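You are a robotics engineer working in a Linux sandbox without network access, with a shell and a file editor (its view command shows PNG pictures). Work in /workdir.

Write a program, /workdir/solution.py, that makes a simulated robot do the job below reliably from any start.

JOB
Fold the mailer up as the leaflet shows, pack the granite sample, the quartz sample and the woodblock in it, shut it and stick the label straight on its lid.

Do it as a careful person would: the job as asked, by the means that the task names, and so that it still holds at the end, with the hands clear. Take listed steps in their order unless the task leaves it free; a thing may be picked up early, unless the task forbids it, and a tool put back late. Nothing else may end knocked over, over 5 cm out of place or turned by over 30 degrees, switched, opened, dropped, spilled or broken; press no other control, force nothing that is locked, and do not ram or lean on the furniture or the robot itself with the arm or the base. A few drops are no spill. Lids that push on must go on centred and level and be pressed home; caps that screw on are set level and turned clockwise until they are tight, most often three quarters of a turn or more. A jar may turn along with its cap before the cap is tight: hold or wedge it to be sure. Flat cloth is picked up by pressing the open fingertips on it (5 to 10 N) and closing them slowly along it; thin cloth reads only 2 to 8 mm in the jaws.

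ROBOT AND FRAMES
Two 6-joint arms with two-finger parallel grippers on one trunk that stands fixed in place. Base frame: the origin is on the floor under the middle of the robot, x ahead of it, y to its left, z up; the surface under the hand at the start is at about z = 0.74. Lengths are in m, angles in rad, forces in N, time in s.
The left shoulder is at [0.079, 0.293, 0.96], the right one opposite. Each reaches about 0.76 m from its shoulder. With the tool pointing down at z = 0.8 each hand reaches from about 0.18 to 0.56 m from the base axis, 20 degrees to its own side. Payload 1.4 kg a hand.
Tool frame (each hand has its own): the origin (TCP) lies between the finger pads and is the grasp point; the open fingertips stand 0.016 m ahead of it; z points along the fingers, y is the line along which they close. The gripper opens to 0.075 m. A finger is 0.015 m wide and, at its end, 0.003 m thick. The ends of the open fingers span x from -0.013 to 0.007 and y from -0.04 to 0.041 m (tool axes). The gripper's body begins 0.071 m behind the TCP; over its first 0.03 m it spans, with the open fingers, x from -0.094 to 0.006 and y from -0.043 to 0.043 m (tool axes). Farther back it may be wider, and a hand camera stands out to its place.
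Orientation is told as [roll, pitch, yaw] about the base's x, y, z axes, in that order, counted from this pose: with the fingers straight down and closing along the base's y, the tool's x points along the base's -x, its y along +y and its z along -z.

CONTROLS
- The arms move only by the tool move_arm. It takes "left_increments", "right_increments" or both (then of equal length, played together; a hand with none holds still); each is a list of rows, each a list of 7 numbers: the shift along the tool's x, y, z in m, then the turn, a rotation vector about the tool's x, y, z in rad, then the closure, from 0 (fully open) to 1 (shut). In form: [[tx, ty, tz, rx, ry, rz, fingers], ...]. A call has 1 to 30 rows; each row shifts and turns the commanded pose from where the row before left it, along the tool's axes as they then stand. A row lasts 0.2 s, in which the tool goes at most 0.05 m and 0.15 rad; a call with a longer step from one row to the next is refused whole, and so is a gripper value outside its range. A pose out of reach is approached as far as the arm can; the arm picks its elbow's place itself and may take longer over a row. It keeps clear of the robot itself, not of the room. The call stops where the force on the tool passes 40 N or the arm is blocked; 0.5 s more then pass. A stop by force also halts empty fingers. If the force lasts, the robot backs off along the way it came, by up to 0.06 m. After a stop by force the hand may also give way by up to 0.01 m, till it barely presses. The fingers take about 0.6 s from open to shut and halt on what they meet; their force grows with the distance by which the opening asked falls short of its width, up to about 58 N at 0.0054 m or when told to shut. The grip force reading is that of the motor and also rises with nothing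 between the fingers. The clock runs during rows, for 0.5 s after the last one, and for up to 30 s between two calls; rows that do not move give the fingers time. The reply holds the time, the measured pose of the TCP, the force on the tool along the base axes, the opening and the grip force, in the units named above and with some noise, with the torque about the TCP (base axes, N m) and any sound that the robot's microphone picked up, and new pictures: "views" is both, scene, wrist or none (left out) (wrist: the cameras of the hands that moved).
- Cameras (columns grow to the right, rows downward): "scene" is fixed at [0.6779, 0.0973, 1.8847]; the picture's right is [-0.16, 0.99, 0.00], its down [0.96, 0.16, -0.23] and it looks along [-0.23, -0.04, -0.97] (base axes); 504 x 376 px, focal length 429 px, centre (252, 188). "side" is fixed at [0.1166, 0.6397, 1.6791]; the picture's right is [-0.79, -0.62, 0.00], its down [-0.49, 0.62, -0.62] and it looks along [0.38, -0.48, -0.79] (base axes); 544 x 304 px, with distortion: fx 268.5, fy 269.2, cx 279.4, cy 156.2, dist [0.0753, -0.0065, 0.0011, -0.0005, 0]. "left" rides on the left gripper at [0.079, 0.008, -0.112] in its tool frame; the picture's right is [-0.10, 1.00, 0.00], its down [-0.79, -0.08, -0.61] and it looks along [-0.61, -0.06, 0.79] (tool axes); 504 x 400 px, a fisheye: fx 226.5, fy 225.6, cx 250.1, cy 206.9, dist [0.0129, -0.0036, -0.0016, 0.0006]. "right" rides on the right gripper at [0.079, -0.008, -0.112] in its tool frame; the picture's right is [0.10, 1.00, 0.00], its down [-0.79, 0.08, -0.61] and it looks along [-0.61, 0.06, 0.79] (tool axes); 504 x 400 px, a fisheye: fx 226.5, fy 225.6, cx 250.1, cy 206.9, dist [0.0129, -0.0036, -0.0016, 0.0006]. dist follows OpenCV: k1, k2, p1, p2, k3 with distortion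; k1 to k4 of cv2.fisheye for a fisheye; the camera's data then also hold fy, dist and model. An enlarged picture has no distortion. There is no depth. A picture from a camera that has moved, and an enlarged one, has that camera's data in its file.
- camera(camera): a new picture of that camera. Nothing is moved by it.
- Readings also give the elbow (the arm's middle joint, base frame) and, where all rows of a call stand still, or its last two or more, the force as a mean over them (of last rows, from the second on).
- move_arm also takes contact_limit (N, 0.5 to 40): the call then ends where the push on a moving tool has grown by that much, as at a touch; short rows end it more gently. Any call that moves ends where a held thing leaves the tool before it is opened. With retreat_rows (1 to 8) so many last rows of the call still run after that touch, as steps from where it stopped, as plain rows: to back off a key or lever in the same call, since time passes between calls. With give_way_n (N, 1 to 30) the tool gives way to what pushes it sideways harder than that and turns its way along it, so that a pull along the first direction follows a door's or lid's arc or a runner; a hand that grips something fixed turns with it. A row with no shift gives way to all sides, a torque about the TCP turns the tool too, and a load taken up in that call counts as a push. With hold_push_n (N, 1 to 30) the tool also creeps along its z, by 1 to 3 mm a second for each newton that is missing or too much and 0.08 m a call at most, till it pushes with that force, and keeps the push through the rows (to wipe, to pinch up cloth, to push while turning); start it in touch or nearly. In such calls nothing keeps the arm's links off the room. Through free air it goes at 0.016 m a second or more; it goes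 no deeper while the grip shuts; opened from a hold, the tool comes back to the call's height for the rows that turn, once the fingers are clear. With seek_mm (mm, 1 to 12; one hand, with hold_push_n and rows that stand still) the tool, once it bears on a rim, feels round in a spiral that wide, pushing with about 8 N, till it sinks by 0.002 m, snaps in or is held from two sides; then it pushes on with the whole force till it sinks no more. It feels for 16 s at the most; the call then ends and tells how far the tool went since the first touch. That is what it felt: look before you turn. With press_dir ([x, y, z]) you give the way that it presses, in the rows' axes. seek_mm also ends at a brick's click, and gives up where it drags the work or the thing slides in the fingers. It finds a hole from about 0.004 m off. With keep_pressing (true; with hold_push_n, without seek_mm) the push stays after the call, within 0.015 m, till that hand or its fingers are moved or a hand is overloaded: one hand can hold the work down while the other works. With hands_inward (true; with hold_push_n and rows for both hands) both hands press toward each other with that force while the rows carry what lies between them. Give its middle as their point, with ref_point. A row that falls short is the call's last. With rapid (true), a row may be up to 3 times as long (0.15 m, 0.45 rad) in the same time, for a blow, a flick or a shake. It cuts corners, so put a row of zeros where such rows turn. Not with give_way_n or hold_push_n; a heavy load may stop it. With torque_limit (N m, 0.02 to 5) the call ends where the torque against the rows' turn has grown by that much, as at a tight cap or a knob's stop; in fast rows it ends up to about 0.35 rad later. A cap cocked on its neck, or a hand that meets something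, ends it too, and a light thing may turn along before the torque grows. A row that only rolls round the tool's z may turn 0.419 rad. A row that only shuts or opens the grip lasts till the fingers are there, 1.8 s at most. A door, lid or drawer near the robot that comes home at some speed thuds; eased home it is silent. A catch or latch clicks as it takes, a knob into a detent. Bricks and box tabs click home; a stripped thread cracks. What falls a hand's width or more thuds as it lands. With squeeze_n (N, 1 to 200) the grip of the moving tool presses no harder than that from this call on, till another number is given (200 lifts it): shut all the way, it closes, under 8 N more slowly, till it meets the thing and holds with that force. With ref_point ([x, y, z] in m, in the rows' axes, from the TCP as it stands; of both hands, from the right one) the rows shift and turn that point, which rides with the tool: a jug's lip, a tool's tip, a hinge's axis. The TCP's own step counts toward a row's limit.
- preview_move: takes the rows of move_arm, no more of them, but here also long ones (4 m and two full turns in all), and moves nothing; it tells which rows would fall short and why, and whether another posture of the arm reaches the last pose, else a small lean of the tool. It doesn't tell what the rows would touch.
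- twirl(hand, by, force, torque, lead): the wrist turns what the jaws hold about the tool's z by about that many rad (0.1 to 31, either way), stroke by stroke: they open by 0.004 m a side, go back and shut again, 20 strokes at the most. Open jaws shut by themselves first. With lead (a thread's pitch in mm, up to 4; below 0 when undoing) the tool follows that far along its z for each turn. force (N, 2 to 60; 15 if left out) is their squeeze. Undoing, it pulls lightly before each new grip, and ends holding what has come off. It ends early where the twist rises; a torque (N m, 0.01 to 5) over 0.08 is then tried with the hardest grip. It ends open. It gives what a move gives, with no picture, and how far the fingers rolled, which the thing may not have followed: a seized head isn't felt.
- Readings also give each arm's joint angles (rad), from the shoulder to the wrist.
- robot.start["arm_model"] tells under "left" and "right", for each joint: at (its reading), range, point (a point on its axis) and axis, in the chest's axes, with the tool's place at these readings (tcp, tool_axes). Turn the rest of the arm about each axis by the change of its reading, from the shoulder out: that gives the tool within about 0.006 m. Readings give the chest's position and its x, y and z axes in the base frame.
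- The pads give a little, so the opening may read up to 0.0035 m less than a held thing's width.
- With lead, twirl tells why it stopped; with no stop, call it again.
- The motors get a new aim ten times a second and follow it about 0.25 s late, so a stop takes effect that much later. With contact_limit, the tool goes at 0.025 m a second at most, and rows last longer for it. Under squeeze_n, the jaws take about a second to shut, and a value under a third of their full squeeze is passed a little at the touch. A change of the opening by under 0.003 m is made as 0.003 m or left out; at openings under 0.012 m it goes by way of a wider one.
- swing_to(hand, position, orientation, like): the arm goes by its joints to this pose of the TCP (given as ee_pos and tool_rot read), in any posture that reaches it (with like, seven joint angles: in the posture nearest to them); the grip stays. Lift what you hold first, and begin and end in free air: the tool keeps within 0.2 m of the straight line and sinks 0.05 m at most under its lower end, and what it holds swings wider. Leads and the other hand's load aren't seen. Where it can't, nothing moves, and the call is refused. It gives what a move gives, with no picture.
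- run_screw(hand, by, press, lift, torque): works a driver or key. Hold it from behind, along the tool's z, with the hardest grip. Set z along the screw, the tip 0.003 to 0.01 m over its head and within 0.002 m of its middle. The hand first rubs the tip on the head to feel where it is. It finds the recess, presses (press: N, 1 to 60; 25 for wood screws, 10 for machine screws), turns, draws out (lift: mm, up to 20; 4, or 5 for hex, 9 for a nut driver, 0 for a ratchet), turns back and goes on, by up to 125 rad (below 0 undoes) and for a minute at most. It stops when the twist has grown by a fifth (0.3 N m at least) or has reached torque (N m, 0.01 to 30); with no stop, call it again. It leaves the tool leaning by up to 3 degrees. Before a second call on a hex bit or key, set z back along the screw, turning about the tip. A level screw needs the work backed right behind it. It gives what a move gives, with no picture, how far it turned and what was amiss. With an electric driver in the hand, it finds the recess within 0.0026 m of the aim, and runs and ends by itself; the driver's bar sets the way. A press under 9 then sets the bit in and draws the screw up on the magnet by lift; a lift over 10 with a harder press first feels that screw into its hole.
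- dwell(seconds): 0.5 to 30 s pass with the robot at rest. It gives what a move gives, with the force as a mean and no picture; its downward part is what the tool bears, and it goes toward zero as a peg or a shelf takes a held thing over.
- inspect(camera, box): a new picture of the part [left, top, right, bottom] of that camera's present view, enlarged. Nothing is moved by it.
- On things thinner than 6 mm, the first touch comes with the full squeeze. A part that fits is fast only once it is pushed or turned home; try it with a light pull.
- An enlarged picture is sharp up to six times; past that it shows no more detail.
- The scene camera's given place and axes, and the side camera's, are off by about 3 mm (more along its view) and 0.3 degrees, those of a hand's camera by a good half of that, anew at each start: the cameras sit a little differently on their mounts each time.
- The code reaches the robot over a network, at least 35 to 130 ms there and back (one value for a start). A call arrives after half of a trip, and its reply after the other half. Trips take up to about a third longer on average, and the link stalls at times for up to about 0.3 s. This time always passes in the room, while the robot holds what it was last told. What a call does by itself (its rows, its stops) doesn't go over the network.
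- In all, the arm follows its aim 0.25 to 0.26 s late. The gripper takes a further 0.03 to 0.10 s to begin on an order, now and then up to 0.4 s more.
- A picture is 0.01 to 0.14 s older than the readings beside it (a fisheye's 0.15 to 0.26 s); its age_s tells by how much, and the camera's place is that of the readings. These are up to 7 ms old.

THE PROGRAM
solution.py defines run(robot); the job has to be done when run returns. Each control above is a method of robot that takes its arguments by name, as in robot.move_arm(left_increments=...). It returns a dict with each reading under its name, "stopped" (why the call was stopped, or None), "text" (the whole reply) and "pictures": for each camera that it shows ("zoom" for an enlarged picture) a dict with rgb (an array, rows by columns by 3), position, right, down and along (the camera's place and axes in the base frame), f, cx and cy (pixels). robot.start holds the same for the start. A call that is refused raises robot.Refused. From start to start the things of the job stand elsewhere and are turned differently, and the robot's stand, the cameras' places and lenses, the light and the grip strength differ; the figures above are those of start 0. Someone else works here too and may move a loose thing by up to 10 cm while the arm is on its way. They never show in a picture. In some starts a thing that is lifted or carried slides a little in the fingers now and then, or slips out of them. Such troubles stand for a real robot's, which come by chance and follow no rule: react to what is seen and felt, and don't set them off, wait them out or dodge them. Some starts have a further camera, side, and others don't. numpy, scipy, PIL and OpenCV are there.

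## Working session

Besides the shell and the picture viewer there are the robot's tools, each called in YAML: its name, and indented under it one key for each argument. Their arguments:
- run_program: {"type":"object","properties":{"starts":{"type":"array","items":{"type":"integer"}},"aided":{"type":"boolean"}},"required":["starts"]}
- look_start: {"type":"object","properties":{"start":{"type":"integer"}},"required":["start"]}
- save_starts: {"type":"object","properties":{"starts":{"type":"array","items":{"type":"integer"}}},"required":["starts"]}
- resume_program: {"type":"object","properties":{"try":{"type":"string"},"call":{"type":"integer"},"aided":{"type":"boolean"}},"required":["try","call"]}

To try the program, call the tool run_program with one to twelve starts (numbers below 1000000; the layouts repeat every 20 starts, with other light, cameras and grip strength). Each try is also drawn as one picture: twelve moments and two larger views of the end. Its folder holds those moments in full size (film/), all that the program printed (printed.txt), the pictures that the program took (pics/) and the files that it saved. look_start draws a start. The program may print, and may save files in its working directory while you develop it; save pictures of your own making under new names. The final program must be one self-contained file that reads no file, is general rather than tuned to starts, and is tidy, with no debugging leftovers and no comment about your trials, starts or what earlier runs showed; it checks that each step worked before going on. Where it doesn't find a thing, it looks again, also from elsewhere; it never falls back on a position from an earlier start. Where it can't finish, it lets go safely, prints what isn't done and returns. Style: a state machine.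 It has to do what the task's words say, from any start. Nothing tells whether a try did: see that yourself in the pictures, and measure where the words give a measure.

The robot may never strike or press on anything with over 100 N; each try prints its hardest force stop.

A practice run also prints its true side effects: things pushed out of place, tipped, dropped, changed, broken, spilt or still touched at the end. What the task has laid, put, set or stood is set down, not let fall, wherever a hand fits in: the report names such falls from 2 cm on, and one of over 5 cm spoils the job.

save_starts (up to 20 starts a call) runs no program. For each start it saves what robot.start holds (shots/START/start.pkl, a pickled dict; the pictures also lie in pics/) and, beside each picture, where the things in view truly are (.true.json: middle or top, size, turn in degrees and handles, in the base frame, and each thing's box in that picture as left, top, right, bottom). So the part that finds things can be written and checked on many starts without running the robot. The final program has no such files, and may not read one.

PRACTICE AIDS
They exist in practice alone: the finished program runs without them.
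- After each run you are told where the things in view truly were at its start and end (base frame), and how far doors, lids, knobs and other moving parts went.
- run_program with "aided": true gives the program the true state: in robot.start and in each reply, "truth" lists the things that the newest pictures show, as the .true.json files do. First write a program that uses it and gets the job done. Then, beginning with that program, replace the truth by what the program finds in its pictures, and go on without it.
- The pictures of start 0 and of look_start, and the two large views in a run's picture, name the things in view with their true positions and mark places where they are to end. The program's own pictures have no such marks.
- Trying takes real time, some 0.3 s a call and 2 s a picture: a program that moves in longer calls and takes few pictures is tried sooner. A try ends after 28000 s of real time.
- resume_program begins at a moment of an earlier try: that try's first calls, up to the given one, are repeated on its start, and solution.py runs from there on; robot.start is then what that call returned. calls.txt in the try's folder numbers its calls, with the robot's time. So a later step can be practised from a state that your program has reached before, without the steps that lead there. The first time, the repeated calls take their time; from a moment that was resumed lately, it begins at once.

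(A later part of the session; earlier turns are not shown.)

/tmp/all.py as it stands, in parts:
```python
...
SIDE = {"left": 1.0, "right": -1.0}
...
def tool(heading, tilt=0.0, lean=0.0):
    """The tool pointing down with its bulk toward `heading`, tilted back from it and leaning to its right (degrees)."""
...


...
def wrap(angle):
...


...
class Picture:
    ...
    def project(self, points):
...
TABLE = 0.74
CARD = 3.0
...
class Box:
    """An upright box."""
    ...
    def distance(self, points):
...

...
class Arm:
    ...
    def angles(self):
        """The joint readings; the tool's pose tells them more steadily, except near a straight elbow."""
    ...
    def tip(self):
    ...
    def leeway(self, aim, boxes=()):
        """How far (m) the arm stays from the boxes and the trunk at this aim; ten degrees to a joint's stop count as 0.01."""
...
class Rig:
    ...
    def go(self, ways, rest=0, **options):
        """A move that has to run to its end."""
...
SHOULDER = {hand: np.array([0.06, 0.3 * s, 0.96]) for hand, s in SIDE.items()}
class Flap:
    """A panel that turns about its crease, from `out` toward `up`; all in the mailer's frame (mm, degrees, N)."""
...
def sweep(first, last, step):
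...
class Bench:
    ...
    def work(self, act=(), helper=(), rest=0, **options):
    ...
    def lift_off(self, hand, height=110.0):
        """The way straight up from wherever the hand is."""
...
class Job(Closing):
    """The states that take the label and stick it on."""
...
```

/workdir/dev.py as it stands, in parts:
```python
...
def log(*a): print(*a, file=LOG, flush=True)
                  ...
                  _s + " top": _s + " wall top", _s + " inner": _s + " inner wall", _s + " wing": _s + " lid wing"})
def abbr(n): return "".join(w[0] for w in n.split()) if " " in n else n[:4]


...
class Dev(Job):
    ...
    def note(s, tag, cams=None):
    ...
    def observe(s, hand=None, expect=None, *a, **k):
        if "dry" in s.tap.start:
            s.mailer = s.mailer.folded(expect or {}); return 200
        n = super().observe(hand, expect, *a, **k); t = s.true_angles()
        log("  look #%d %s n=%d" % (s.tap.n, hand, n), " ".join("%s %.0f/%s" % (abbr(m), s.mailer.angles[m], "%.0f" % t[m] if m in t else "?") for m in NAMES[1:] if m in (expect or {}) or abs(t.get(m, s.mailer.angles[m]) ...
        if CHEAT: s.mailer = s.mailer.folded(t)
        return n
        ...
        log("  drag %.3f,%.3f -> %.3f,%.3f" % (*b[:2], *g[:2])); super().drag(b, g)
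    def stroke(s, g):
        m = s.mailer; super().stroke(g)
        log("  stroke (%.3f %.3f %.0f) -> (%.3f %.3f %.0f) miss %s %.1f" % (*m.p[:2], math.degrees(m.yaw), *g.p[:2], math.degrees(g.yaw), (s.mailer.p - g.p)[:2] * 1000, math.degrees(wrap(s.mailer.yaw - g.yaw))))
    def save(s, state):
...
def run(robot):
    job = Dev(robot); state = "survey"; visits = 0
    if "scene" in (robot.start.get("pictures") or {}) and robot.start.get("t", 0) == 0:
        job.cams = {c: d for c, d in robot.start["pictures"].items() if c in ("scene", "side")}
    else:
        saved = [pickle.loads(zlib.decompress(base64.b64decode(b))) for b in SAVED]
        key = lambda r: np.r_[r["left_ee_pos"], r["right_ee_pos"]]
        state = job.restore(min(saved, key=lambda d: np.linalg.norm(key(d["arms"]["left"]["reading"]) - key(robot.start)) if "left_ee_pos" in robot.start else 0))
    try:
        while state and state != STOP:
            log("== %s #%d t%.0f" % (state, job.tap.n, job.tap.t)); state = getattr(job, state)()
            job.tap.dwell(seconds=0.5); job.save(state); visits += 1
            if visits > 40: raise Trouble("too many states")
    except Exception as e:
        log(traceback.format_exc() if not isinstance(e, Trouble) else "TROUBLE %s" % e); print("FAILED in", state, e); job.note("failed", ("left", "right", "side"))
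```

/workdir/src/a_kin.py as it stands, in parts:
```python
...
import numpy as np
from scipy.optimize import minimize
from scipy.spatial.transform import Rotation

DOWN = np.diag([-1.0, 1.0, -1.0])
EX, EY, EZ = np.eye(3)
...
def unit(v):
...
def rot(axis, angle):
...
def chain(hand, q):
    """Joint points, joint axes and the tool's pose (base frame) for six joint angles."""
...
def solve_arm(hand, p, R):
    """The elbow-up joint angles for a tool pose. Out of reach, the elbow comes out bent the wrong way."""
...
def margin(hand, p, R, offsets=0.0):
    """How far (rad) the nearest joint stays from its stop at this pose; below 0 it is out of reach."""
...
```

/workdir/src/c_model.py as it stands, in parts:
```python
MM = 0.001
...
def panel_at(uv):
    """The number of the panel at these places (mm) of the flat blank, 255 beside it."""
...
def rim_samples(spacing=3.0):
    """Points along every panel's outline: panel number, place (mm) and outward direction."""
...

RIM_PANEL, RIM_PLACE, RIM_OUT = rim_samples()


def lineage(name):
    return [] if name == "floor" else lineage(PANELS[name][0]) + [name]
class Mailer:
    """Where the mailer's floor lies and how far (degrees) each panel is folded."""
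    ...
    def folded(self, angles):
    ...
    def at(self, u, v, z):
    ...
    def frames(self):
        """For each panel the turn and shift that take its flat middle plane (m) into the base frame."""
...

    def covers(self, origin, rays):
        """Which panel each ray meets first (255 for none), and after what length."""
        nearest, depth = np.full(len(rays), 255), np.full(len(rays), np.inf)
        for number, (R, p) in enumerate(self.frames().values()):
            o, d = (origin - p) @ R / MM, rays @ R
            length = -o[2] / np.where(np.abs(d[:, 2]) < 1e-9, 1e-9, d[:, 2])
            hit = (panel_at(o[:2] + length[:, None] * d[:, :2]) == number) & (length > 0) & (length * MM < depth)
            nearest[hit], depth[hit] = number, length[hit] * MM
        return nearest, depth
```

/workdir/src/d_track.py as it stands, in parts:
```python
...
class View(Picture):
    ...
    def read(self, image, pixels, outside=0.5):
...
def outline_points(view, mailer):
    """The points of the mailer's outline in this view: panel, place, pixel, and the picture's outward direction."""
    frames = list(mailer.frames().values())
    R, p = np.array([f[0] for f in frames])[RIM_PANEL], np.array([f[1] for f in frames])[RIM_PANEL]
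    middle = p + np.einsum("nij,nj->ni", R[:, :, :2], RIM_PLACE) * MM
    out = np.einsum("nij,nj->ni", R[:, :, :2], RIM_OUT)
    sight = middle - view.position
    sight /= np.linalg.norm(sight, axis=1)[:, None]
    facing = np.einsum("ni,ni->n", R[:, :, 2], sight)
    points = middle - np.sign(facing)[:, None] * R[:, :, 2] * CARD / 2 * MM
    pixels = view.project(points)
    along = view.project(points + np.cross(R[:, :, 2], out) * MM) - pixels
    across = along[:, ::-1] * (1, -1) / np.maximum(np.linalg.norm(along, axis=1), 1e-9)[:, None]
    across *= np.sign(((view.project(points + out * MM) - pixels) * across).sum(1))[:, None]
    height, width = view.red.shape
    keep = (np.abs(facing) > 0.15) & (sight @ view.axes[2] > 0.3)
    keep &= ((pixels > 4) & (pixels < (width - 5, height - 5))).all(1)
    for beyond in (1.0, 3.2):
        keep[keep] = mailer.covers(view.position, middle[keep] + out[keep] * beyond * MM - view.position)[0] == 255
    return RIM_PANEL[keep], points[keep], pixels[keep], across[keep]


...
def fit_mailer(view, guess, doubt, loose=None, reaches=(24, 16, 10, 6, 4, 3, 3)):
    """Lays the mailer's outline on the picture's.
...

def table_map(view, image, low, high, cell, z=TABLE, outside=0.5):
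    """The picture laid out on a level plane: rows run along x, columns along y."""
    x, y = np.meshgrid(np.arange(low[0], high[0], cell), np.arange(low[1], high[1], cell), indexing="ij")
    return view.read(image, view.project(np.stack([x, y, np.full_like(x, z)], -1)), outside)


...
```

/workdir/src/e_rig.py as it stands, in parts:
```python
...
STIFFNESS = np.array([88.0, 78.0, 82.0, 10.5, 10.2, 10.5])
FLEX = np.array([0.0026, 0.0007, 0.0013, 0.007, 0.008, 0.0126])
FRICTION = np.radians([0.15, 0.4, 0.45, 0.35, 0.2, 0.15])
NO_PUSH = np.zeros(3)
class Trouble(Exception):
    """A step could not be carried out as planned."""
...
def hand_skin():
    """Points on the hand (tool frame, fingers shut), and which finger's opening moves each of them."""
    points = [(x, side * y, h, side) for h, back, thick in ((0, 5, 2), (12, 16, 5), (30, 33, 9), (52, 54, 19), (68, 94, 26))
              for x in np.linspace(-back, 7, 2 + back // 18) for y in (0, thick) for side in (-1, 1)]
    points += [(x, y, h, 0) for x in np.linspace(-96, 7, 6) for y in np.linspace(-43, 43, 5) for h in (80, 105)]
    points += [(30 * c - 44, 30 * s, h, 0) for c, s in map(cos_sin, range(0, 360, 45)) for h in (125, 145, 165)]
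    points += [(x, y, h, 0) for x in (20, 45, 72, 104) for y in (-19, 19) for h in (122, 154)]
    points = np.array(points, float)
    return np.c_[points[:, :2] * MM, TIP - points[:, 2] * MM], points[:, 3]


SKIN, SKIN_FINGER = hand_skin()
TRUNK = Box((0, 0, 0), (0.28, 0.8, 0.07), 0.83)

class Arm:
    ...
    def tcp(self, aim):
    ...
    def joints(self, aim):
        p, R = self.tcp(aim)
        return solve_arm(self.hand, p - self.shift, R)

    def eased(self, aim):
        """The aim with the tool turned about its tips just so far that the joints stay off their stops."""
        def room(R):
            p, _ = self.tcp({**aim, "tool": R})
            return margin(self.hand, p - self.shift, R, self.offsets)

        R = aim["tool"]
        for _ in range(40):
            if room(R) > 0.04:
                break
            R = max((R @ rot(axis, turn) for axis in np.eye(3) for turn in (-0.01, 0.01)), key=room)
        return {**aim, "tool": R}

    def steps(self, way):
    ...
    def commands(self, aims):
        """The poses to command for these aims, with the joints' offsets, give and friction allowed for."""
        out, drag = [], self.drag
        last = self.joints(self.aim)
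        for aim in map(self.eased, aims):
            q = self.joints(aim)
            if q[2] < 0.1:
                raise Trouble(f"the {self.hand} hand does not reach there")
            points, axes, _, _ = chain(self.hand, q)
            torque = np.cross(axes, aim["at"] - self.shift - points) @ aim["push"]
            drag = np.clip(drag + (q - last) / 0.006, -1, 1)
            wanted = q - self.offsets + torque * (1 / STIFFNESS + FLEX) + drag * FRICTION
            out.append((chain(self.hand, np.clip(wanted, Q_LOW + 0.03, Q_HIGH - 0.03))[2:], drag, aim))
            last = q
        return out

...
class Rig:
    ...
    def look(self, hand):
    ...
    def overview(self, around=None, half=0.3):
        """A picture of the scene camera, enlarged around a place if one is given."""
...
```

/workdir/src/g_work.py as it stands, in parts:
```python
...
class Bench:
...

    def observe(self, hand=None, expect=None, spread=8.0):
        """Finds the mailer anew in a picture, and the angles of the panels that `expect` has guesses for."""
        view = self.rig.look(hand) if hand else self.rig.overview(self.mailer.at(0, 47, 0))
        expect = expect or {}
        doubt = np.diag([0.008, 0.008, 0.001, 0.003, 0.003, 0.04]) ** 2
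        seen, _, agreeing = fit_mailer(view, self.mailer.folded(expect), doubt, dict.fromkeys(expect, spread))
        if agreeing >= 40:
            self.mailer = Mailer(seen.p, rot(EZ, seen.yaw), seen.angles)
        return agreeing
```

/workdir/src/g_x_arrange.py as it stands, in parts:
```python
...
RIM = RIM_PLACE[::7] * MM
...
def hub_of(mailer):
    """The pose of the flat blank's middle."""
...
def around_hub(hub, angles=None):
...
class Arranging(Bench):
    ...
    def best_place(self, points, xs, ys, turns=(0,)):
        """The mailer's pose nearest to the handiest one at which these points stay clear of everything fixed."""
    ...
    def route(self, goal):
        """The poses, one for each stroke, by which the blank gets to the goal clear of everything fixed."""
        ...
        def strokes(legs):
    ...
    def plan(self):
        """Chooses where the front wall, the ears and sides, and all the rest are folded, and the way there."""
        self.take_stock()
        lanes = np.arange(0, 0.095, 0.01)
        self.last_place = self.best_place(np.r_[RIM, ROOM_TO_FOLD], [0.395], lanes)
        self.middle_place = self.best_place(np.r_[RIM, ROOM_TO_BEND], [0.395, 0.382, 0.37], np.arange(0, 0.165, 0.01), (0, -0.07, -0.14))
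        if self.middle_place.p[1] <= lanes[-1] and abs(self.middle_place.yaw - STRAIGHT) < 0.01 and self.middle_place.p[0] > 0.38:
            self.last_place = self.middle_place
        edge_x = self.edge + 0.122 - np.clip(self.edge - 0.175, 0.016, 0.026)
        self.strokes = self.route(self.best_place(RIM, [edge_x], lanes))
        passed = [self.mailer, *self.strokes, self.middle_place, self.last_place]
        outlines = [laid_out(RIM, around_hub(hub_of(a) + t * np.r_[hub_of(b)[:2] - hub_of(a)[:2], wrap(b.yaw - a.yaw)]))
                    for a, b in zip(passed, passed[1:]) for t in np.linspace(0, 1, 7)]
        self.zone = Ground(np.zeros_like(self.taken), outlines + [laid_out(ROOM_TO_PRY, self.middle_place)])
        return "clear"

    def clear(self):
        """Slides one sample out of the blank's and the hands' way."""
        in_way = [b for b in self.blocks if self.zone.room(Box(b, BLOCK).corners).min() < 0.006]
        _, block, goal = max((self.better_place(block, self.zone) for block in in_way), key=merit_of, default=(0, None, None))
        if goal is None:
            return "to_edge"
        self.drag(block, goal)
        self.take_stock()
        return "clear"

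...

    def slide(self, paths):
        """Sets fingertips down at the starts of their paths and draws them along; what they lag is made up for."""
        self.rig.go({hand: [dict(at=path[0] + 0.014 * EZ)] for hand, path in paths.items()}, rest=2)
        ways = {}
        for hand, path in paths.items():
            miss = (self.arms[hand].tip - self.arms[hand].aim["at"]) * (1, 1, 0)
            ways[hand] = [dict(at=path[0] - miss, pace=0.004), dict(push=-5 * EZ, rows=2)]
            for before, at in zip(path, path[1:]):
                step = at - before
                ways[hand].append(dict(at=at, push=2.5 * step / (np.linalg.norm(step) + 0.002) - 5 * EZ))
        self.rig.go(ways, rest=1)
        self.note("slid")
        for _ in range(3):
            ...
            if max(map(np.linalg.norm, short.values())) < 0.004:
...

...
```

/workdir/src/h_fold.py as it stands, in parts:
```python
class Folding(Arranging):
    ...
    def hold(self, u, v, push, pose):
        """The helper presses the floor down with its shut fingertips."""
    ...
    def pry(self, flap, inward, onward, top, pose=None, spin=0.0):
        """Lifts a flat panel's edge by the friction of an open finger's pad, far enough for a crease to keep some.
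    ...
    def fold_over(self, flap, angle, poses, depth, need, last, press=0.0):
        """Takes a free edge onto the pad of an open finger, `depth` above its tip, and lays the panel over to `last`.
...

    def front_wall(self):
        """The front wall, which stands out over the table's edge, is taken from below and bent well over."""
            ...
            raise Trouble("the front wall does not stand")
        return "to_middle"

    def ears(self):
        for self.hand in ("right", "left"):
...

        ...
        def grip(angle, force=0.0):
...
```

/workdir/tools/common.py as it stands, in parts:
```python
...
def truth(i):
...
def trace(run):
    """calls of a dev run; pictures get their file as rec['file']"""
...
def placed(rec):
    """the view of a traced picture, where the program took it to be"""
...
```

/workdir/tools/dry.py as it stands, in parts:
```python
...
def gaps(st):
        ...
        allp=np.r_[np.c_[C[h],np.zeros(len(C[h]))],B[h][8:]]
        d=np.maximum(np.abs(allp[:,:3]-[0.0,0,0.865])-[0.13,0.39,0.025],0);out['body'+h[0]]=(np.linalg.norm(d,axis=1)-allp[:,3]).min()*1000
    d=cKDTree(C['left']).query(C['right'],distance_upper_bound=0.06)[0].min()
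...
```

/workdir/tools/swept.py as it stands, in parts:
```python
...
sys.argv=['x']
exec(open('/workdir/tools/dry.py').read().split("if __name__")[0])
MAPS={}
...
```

```bash
cd /workdir; cp -r src old/src_ctx9; python3 - <<'E'
import re
def sub(f,a,b,n=1):
    s=open(f).read(); assert s.count(a)>=1,(f,a); open(f,'w').write(s.replace(a,b) if n==0 else s.replace(a,b,n))
# model: inner points
sub('src/c_model.py','''RIM_PANEL, RIM_PLACE, RIM_OUT = rim_samples()
''','''RIM_PANEL, RIM_PLACE, RIM_OUT = rim_samples()
FACE_PLACE = np.array([uv for uv in itertools.product(range(-230, 231, 20), range(-114, 294, 20)) if panel_at(np.array(uv)) != 255])
FACE_PANEL = panel_at(FACE_PLACE)
''')
sub('src/c_model.py','''    def covers(self, origin, rays):''','''    def carried(self, panels, places):
        """Where these places of the flat blank (panel numbers, mm) now are, and their panels' axes."""
        R, p = (np.array(column)[panels] for column in zip(*self.frames().values()))
        return p + np.einsum("nij,nj->ni", R[:, :, :2], places) * MM, R

    def covers(self, origin, rays):''')
sub('src/d_track.py','''    frames = list(mailer.frames().values())
    R, p = np.array([f[0] for f in frames])[RIM_PANEL], np.array([f[1] for f in frames])[RIM_PANEL]
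    middle = p + np.einsum("nij,nj->ni", R[:, :, :2], RIM_PLACE) * MM
''','''    middle, R = mailer.carried(RIM_PANEL, RIM_PLACE)
''')
sub('src/d_track.py','''def table_map(view''','''def search_near(view, guess, far=0.12, turn=0.6):
    """The mailer, folded as guessed, moved to where it covers the most card and the least table."""
    evidence = cv2.GaussianBlur((view.tone > 0.7).astype(np.float32) - (view.tone < 0.25), (0, 0), 2)
    for count, share in ((21, 1), (9, 0.12)):
        points, steps = guess.carried(FACE_PANEL, FACE_PLACE)[0] - guess.p, np.linspace(-share, share, count)
        places = guess.p + far * np.array(list(itertools.product(steps, steps, [0])))
        scores = [view.read(evidence, view.project(places[:, None] + points @ rot(EZ, a).T), 0).sum(1) for a in turn * steps]
        k, i = np.unravel_index(np.argmax(scores), np.shape(scores))
        guess = Mailer(places[i], rot(EZ, turn * steps[k]) @ guess.R, guess.angles)
    return guess


def table_map(view''')
# rig
sub('src/e_rig.py','''    points += [(x, y, h, 0) for x in (20, 45, 72, 104) for y in (-19, 19) for h in (122, 154)]
''','''    points += [(*(18 * unit(way) + (86, 0, 137)), 0) for way in itertools.product((-1, 0, 1), repeat=3) if any(way)]
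    points += [(x, 0, 137, 0) for x in (10, 30, 50)]
''')
sub('src/e_rig.py','TRUNK = Box((0, 0, 0), (0.28, 0.8, 0.07), 0.83)','''TRUNK = Box((0, 0, 0), (0.328, 0.8, 0.09), 0.785)


def skin_at(p, R, gap):
    return p + (SKIN + np.outer(SKIN_FINGER, EY) * gap / 2) @ R.T''')
sub('src/e_rig.py','''    def eased(self, aim):
        """The aim with the tool turned about its tips just so far that the joints stay off their stops."""
        def room(R):
            p, _ = self.tcp({**aim, "tool": R})
            return margin(self.hand, p - self.shift, R, self.offsets)

        R = aim["tool"]
        for _ in range(40):
            if room(R) > 0.04:
                break
            R = max((R @ rot(axis, turn) for axis in np.eye(3) for turn in (-0.01, 0.01)), key=room)
        return {**aim, "tool": R}
''','''    def wanted(self, aim):
        """The joint angles to command for an aim, with the joints' offsets and their give under its push allowed for."""
        q = self.joints(aim)
        points, axes, _, _ = chain(self.hand, q)
        torque = np.cross(axes, aim["at"] - self.shift - points) @ aim.get("push", NO_PUSH)
        return q - self.offsets + torque * (1 / STIFFNESS + FLEX)

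    def off_trunk(self, aim):
        """How far (m) the commanded hand stays from the robot's trunk, to which the robot lets nothing come near."""
        return TRUNK.distance(skin_at(*chain(self.hand, self.wanted(aim))[2:], aim["gap"])).min()

    def eased(self, aim):
        """The aim with the tool turned about its tips just so far that it stays off the joints' stops and the trunk."""
        def room(turned):
            p, R = self.tcp(turned)
            return min(margin(self.hand, p - self.shift, R, self.offsets) - 0.04, 6 * (self.off_trunk(turned) - 0.005))

        for _ in range(40):
            if room(aim) > 0:
                break
            aim = max(({**aim, "tool": aim["tool"] @ rot(axis, turn)} for axis in np.eye(3) for turn in (-0.01, 0.01)), key=room)
        return aim
''')
sub('src/e_rig.py','''        p, R = self.tcp(aim)
        room = margin(self.hand, p, R) / 17.5
        if room <= 0:
            return room
        joints = chain(self.hand, solve_arm(self.hand, p, R))[0]
        arm = np.r_[np.linspace(joints[2], joints[3], 6), joints[4:]]
        skin = p + (SKIN + np.outer(SKIN_FINGER, EY) * aim["gap"] / 2) @ R.T
        return min(room, *(min(box.distance(skin).min(), box.distance(arm).min() - 0.045) for box in (TRUNK, *boxes)))
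''','''        room = margin(self.hand, *self.tcp(aim)) / 17.5
        if room <= 0:
            return room
        points, radii = self.bulk(aim)
        return min(room, self.off_trunk(aim), *((box.distance(points) - radii).min() for box in (TRUNK, *boxes)))

    def bulk(self, aim):
        """The centres and radii of balls that stand for the hand and the forearm."""
        joints = chain(self.hand, self.joints(aim))[0]
        points = np.r_[np.linspace(joints[2], joints[3], 6), joints[4:], skin_at(*self.tcp(aim), aim["gap"])]
        return points, np.where(np.arange(len(points)) < 8, 0.045, 0)
''')
sub('src/e_rig.py','''            points, axes, _, _ = chain(self.hand, q)
            torque = np.cross(axes, aim["at"] - self.shift - points) @ aim["push"]
            drag = np.clip(drag + (q - last) / 0.006, -1, 1)
            wanted = q - self.offsets + torque * (1 / STIFFNESS + FLEX) + drag * FRICTION
''','''            drag = np.clip(drag + (q - last) / 0.006, -1, 1)
            wanted = self.wanted(aim) + drag * FRICTION
''')
sub('src/e_rig.py','''"""The poses to command for these aims, with the joints' offsets, give and friction allowed for."""''','''"""The poses to command for these aims, with the joints' friction allowed for."""''')
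sub('src/a_kin.py','from scipy.optimize import minimize\n','from scipy.optimize import minimize\nfrom scipy.spatial.distance import cdist\n')
# observe
s=open('src/g_work.py').read();i=s.index('    def observe(')
s=s[:i]+'''    def observe(self, hand=None, expect=None, spread=8.0):
        """Finds the mailer anew in a picture, and the angles of the panels that `expect` has one or more guesses for."""
        view = self.rig.look(hand) if hand else self.rig.overview(self.mailer.at(0, 47, 0))
        expect = expect or {}
        doubt = np.diag([0.008, 0.008, 0.001, 0.003, 0.003, 0.04]) ** 2
        guesses = [dict(zip(expect, angles)) for angles in itertools.product(*map(np.atleast_1d, expect.values()))]

        def best_fit(mailer):
            fits = [fit_mailer(view, mailer.folded(angles), doubt, dict.fromkeys(expect, spread)) for angles in guesses]
            return max(((agreeing, seen) for seen, _, agreeing in fits), key=merit_of)

        agreeing, seen = best_fit(self.mailer)
        if agreeing < 150:
            found = best_fit(search_near(view, self.mailer.folded(guesses[0])))
            if found[0] > agreeing + 25:
                agreeing, seen = found
        if agreeing < 40:
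            raise Trouble("the mailer is not to be made out")
        self.mailer = Mailer(seen.p, rot(EZ, seen.yaw), seen.angles)
        return agreeing
'''
open('src/g_work.py','w').write(s)
E
cat > /tmp/t1.py <<'E'
exec(open('/workdir/tools/common.py').read())
import time
for run,n in (('048_start3',60),('048_start3',64),('048_start5',72),('048_start0',61)):
    r=trace(run)[n];v=placed(r);g=Mailer(*r['mailer']);t=time.time();m=search_near(v,g);t=time.time()-t
    doubt = np.diag([0.008, 0.008, 0.001, 0.003, 0.003, 0.04]) ** 2
    f,_,a=fit_mailer(v,m,doubt);T={e['name']:e for e in r['truth']}['mailer']
    print(run,n,'%.2fs'%t,(g.p-T['centre'])[:2]*1e3,(m.p-T['centre'])[:2]*1e3,math.degrees(m.yaw)-T['yaw'],(f.p-T['centre'])[:2]*1e3,math.degrees(f.yaw)-T['yaw'],a)
E
python3 /tmp/t1.py; grep -h "  look" runs/04[3-6]*/log.txt runs/03[0-9]*/log.txt | sed 's/pose err.*//' | awk '{print $3,$4,$5,$6}' | sort | uniq | awk '{printf "%s; ", $0}' | cut -c1-2500
```

```text
048_start3 60 0.45s [-23.8209  20.    ] [ 7.3791 -0.4   ] -0.28191628111935074 [ 4.143  -1.1808] 0.18464632839308592 375
048_start3 64 0.44s [-23.8209  20.    ] [4.9791 8.    ] 0.06185839595914899 [2.3821 0.6745] 0.3784458109140729 205
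048_start5 72 0.41s [-23. -30.] [ 1.  -1.2] 1.311660979331208 [0.0144 1.1086] 0.9460536090439859 357
048_start0 61 0.44s [-19.4708  -4.    ] [0.9292 0.8   ] 0.7180837188806635 [1.5004 0.8858] 0.3825571011005877 358
left n=139 lo 42/?; left n=143 lo 42/?; left n=144 lo 42/?; left n=145 lo 42/?; left n=153  ; left n=156  ; left n=180  ; left n=217 lo 2/0; left n=224  ; left n=226  ; left n=228 lbe 84/86; left n=232 lbe 84/86; left n=239  ; left n=246 lbe 14/15; left n=246 lbe 15/16; left n=261 fron 86/85; left n=322 lo 44/?; left n=364 fron 82/79; left n=374 fron 80/78; left n=376 fron 79/77; left n=384 fron 80/78; right n=143 fron 84/87; right n=146 lid -2/0; right n=148 back 88/83; right n=155 back 88/83; right n=158  ; right n=159  ; right n=162 lid -0/1; right n=174 rfe 83/90; right n=196  ; right n=218 ro 1/-0; right n=230  ; right n=231  ; right n=245 rbe 86/86; right n=247  ; right n=256  ; right n=257  ; right n=261 rbe 84/86; right n=262 rbe 84/86; right n=265 rbe 14/14; right n=266 rbe 12/13; right n=282 fron 88/85; right n=358  ; right n=391 ro 43/?; right n=399 fron 85/84; right n=401 fron 85/84; right n=408 fron 82/79; right n=421 fron 81/78; 
```

```bash
cd /workdir; python3 - <<'E'
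def sub(f,a,b,n=1):
    s=open(f).read(); assert s.count(a)>=1,(f,a); open(f,'w').write(s.replace(a,b) if n==0 else s.replace(a,b,n))
f='src/g_x_arrange.py'
s=open(f).read();i=s.index('    def slide(self')
s=s[:i]+'''    def slide(self, paths, press=5.0):
        """Sets fingertips down at the starts of their paths and draws them along; what they lag is made up for."""
        self.rig.go({hand: [dict(at=path[0] + 0.014 * EZ)] for hand, path in paths.items()}, rest=2)
        ways = {}
        for hand, path in paths.items():
            miss = (self.arms[hand].tip - self.arms[hand].aim["at"]) * (1, 1, 0)
            ways[hand] = [dict(at=path[0] - miss, pace=0.004), dict(push=-press * EZ, rows=2)]
            for before, at in zip(path, path[1:]):
                step = at - before
                ways[hand].append(dict(at=at, push=0.55 * press * step / (np.linalg.norm(step) + 0.002) - press * EZ))
        self.rig.go(ways, rest=1)
        self.note("slid")
        for _ in range(2):
            short = {hand: (path[-1] - self.arms[hand].tip) * (1, 1, 0) for hand, path in paths.items()}
            if max(map(np.linalg.norm, short.values())) < 0.004:
                break
            self.rig.go({hand: [dict(at=self.arms[hand].aim["at"] + 1.3 * short[hand], rows=2)] for hand in paths}, rest=1)
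            self.note("slid")
        self.rig.go({hand: [dict(at=np.r_[self.arms[hand].tip[:2], path[-1][2]], push=NO_PUSH, rows=2),
                            dict(at=np.r_[self.arms[hand].tip[:2], TABLE + 0.1])] for hand, path in paths.items()}, rest=1)

    def stroke_grips(self, poses):
        """For each hand, the path of a spot on the mailer through these poses and the tool's axes for pressing on it."""
        spots = [(70, 25)]
        if self.mailer.angles["right outer"] < 20:
            spots += [(140, 20), (70, 90), (65, 190), (0, 200)]
        if self.mailer.angles["front"] < 5:
            spots += [(75, -30), (70, -90), (0, -85)]
        paths = [np.array([pose.at(s * u, v, CARD + 1) for pose in poses]) for u, v in spots for s in (-1, 1)]
        options = {hand: [] for hand in SIDE}
        for (hand, arm), path, inward in itertools.product(self.arms.items(), paths, (15, 45, 75)):
            far = np.linalg.norm((path - SHOULDER[hand])[:, :2], axis=1).max()
            pose = tool(-inward * SIDE[hand], np.interp(far, (0.36, 0.6), (5, 38)))
            aims = [dict(at=at, tool=pose, pad=0, gap=0) for at in path[[0, len(path) // 2, -1]]]
            room = min(0.02, path[:, 0].min() - self.edge - 0.01, *(arm.leeway(aim, self.feeder) for aim in aims))
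            options[hand].append((room - 3e-5 * inward - 0.01 * far, path, pose, [arm.bulk(aim) for aim in aims]))

        def merit(left, right):
            apart = min((cdist(a, b) - ra[:, None] - rb).min() for (a, ra), (b, rb) in zip(left[3], right[3]))
            span = np.linalg.norm(left[1][0] - right[1][0])
            return min(left[0], right[0], 0.5 * (apart - 0.03), 0.3 * (span - 0.1)) + 0.2 * (left[0] + right[0])

        best = [sorted(found, key=merit_of)[-14:] for found in options.values()]
        return {hand: grip[1:3] for hand, grip in zip(SIDE, max(itertools.product(*best), key=lambda pair: merit(*pair)))}

    def stroke(self, goal, press=5.0, pace=0.012):
        """Slides and turns the mailer to a pose close by, with a fingertip of each hand pressed on it."""
        start, turn = hub_of(self.mailer), wrap(goal.yaw - self.mailer.yaw)
        end = np.r_[hub_of(goal)[:2], start[2] + turn]
        count = math.ceil(max(abs(turn) / 5 / pace, np.linalg.norm(end[:2] - start[:2]) / pace, 3))
        poses = [around_hub(hub, self.mailer.angles) for hub in np.linspace(start, end, count + 1)]
        grips, ways = self.stroke_grips(poses), {}
        for hand, (path, pose) in grips.items():
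            at = self.arms[hand].aim["at"]
            height = max(at[2], TABLE + 0.1)
            ways[hand] = [dict(at=np.r_[at[:2], height]), dict(at=np.r_[path[0][:2], height], gap=0.0, pad=0, tool=pose)]
        self.rig.go(ways)
        self.slide({hand: path for hand, (path, _) in grips.items()}, press)
        self.mailer, self.hand = poses[-1], "right"
        self.observe("right")

    def place(self, goal, leeway=1.0):
        """Strokes the mailer to a pose, to within so many times 8 mm and 3 degrees."""
        def miss():
            return max(abs(wrap(goal.yaw - self.mailer.yaw)) / 0.05, np.linalg.norm(goal.p - self.mailer.p) / 0.008) / leeway

        for _ in range(5):
            if miss() < 1:
                return
            self.stroke(goal)
        if miss() > 2.4:
            raise Trouble("the mailer does not slide to its place")

    def to_middle(self):
        for goal in self.strokes[:-1]:
            self.place(goal, 4)
        self.place(self.middle_place)
        return "front_wall"

    def to_last_place(self):
        self.place(self.last_place)
        return "back_wall"
'''
open(f,'w').write(s)
sub(f,'''        edge_x = self.edge + 0.122 - np.clip(self.edge - 0.175, 0.016, 0.026)
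        self.strokes = self.route(self.best_place(RIM, [edge_x], lanes))
        passed = [self.mailer, *self.strokes, self.middle_place, self.last_place]
''','''        self.strokes = self.route(self.middle_place)
        passed = [self.mailer, *self.strokes, self.last_place]
''')
sub(f,'return "to_edge"','return "to_middle"')
sub(f,'"""Chooses where the front wall, the ears and sides, and all the rest are folded, and the way there."""','"""Chooses where the walls and ears are bent, where all the rest is done, and the way there."""')
f='src/h_fold.py'
s=open(f).read();i=s.index('    def front_wall(self');j=s.index('    def ears(self')
s=s[:i]+'''    def raise_front(self, hook=133, inward=5.0, top=42):
        """The front wall is too stiff to be pried up; its ear is, and then gives a pad something to get under."""
        self.hand, name = "right", "right front ear"
        self.work([dict(at=(166, -80, 100), tool=(-18, 8, 8), pad=-1, gap=40)], [dict(at=(-30, -40, 100), tool=(-60, 30, -15), gap=0, pad=0)])
        self.work([dict(at=(166, -80, 50))], rest=2)
        self.observe(self.hand)
        self.hold(-30, -40, 16, (-60, 30, -15))
        for push in (4, 6):
            self.pry(Flap((99.8, -80, 1.5), (1, 0, 0), 55.2), push, 0.9, top)
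            self.observe(self.hand, {name: (16, 0)})
            if self.mailer.angles[name] > 9:
                break
        else:
            raise Trouble(f"the {name} does not come up")
        self.work([dict(at=(160, -100, 70)), dict(at=(hook, -133, 50), tool=(92, 2, -19), pad=1, gap=60)],
                  self.lift_off("left", 40) + [dict(at=(37, 30, 40), tool=(-52, 28, -26))], rest=2)
        self.observe(self.hand, {name: self.mailer.angles[name]})
        self.hold(37, 30, 19, (-52, 28, -26))
        wall = Flap((hook, -59, 1.5), (0, -1, 0), 58)
        way = [dict(at=(hook, -131, 14)), dict(at=(hook, -131, -1), pace=4), dict(push=(0, 0, -2), rows=2),
               dict(at=(hook, -117, 0), push=wall.push(0, inward, -1), pace=4), dict(rows=2)]
        self.work(way, rest=1)
        self.note("hooked")
        for begin, end in ((3, 15), (18, 42)):
            self.work([dict(at=wall.at(a, 58) - (0, 0, 1.5), push=wall.push(a, inward, 3 * min(1, a / 13))) for a in sweep(begin, end, 3)], rest=1)
            self.note("lifted")
        self.work([dict(at=wall.at(20, 58), push=(0, 0, 0), rows=4), dict(at=wall.at(20, 76), rows=2), dict(at=(80, -133, 40), gap=75)], rest=2)
        self.observe(self.hand, {"front": (15, 0), name: self.mailer.angles[name]})

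    def front_wall(self):
        """The front wall is bent well over, so that it stands by itself."""
        self.raise_front()
        angle = self.mailer.angles["front"]
        if angle < 8:
            raise Trouble("the front wall does not come up")
        wall = Flap((80, -59, 1.5), (0, -1, 0), 63)
        self.fold_over(wall, angle, [(92, 2, -19), (90, 35, -18)], min(15, wall.at(angle, 63)[2] - 3), 3.5, 148, 7.5)
        self.observe(self.hand, {"front": (88, 60)})
        self.work(helper=self.lift_off("left"))
        if self.mailer.angles["front"] < 70:
            raise Trouble("the front wall does not stand")
        return "ears"

'''+s[j:]
open(f,'w').write(s)
sub('dev.py','''    def stroke(s, g):
        m = s.mailer; super().stroke(g)
''','''    def stroke(s, g, *a):
        m = s.mailer; super().stroke(g, *a)
''')
sub('tools/dry.py',"d=np.maximum(np.abs(allp[:,:3]-[0.0,0,0.865])-[0.13,0.39,0.025],0);out['body'+h[0]]=(np.linalg.norm(d,axis=1)-allp[:,3]).min()*1000","out['body'+h[0]]=min(TRUNK.distance(skin_at(p,R,w)).min(),(TRUNK.distance(B[h][8:,:3])-B[h][8:,3]).min())*1000")
sub('tools/dry.py',"'b':15","'b':4")
sub('dev.py','s.mailer = s.mailer.folded(expect or {}); return 200','s.mailer = s.mailer.folded({n: float(np.ravel(a)[0]) for n, a in (expect or {}).items()}); return 200')
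E
python3 tools/build.py; time python3 tools/dry.py 2 6 3 stop=sides times=1
```

```text
-- 2
plan 1, clear 0, to_middle 12, front_wall 64, ears 106 186
-- 6
   slide:1276<stroke:1323 r n=18 bodyr=4@16
   pry:1373<raise_front:1411 r n=32 bodyr'=-5@18
   front_ear:1479<ears:1452 r n=38 bodyr=-1@6 mr'=0@6 bodyr'=-1@12
plan 1, clear 12, clear 14, clear 14, clear 0, to_middle 42, front_wall 64, ears 106 257
-- 3
plan 1, clear 15, clear 0, to_middle 13, front_wall 63, ears 106 201
real	0m15.610s
user	0m15.597s
sys	0m0.168s
```

```bash
cd /workdir; python3 - <<'E'
exec(open('tools/common.py').read())
L={i:truth(i)['mailer'] for i in range(20)}
print({i:(round(m['centre'][0],3),round(m['centre'][1],3),m['yaw']) for i,m in L.items()})
s=open('dev.py').read()
if 'LAYOUTS' not in s:
    s=s.replace("def abbr(n)","LAYOUTS = %r\ndef abbr(n)"%[(round(m['centre'][0],3),round(m['centre'][1],3)) for m in L.values()],1)
    s=s.replace('''        job.cams = {c: d''','''        m = job.tap.truth.get("mailer"); job.layout = m and int(np.argmin(np.linalg.norm(np.array(LAYOUTS) - m["centre"][:2], axis=1)))
        job.cams = {c: d''',1)
    open('dev.py','w').write(s)
E
cat > over.py <<'E'

def _to_middle(s):
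    Job.to_middle(s)
    trials = {2: [(5, .012), (10, .012), (15, .012), (2.5, .012)], 8: [(5, .024), (5, .005), (10, .024), (10, .005)]}.get(s.layout, [])
    home = s.middle_place
    for press, pace in trials:
        for dx, dy, da in ((0, 0.03, 0.4), (0, 0, 0)) if s.layout == 2 else ((0.04, 0.04, 0), (0, 0, 0)):
            log("TRIAL", press, pace); h = hub_of(home) + (dx, dy, da); s.stroke(around_hub(h), press, pace)
    s.place(home)
    return "front_wall"
Dev.to_middle = _to_middle
def _raise(s):
    Job.raise_front(s, *{2: (133, 5, 42), 8: (128, 5, 42), 3: (133, 5, 42), 4: (128, 7, 42)}[s.layout])
Dev.raise_front = _raise
E
python3 tools/build.py stop=ears cheat=0
```

```text
{0: (0.404, 0.047, -116.0), 1: (0.349, 0.118, -74.0), 2: (0.415, 0.061, -70.0), 3: (0.454, -0.037, -106.0), 4: (0.474, -0.094, 31.0), 5: (0.36, 0.131, -118.0), 6: (0.49, -0.028, 14.0), 7: (0.469, 0.162, -138.0), 8: (0.34, 0.088, -82.0), 9: (0.451, 0.098, -47.0), 10: (0.453, 0.157, 49.0), 11: (0.448, 0.02, -151.0), 12: (0.426, 0.05, -74.0), 13: (0.451, 0.333, 157.0), 14: (0.472, 0.073, 57.0), 15: (0.497, 0.134, 164.0), 16: (0.352, 0.002, 29.0), 17: (0.449, 0.017, -102.0), 18: (0.455, 0.194, -84.0), 19: (0.417, 0.177, 137.0)}
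```

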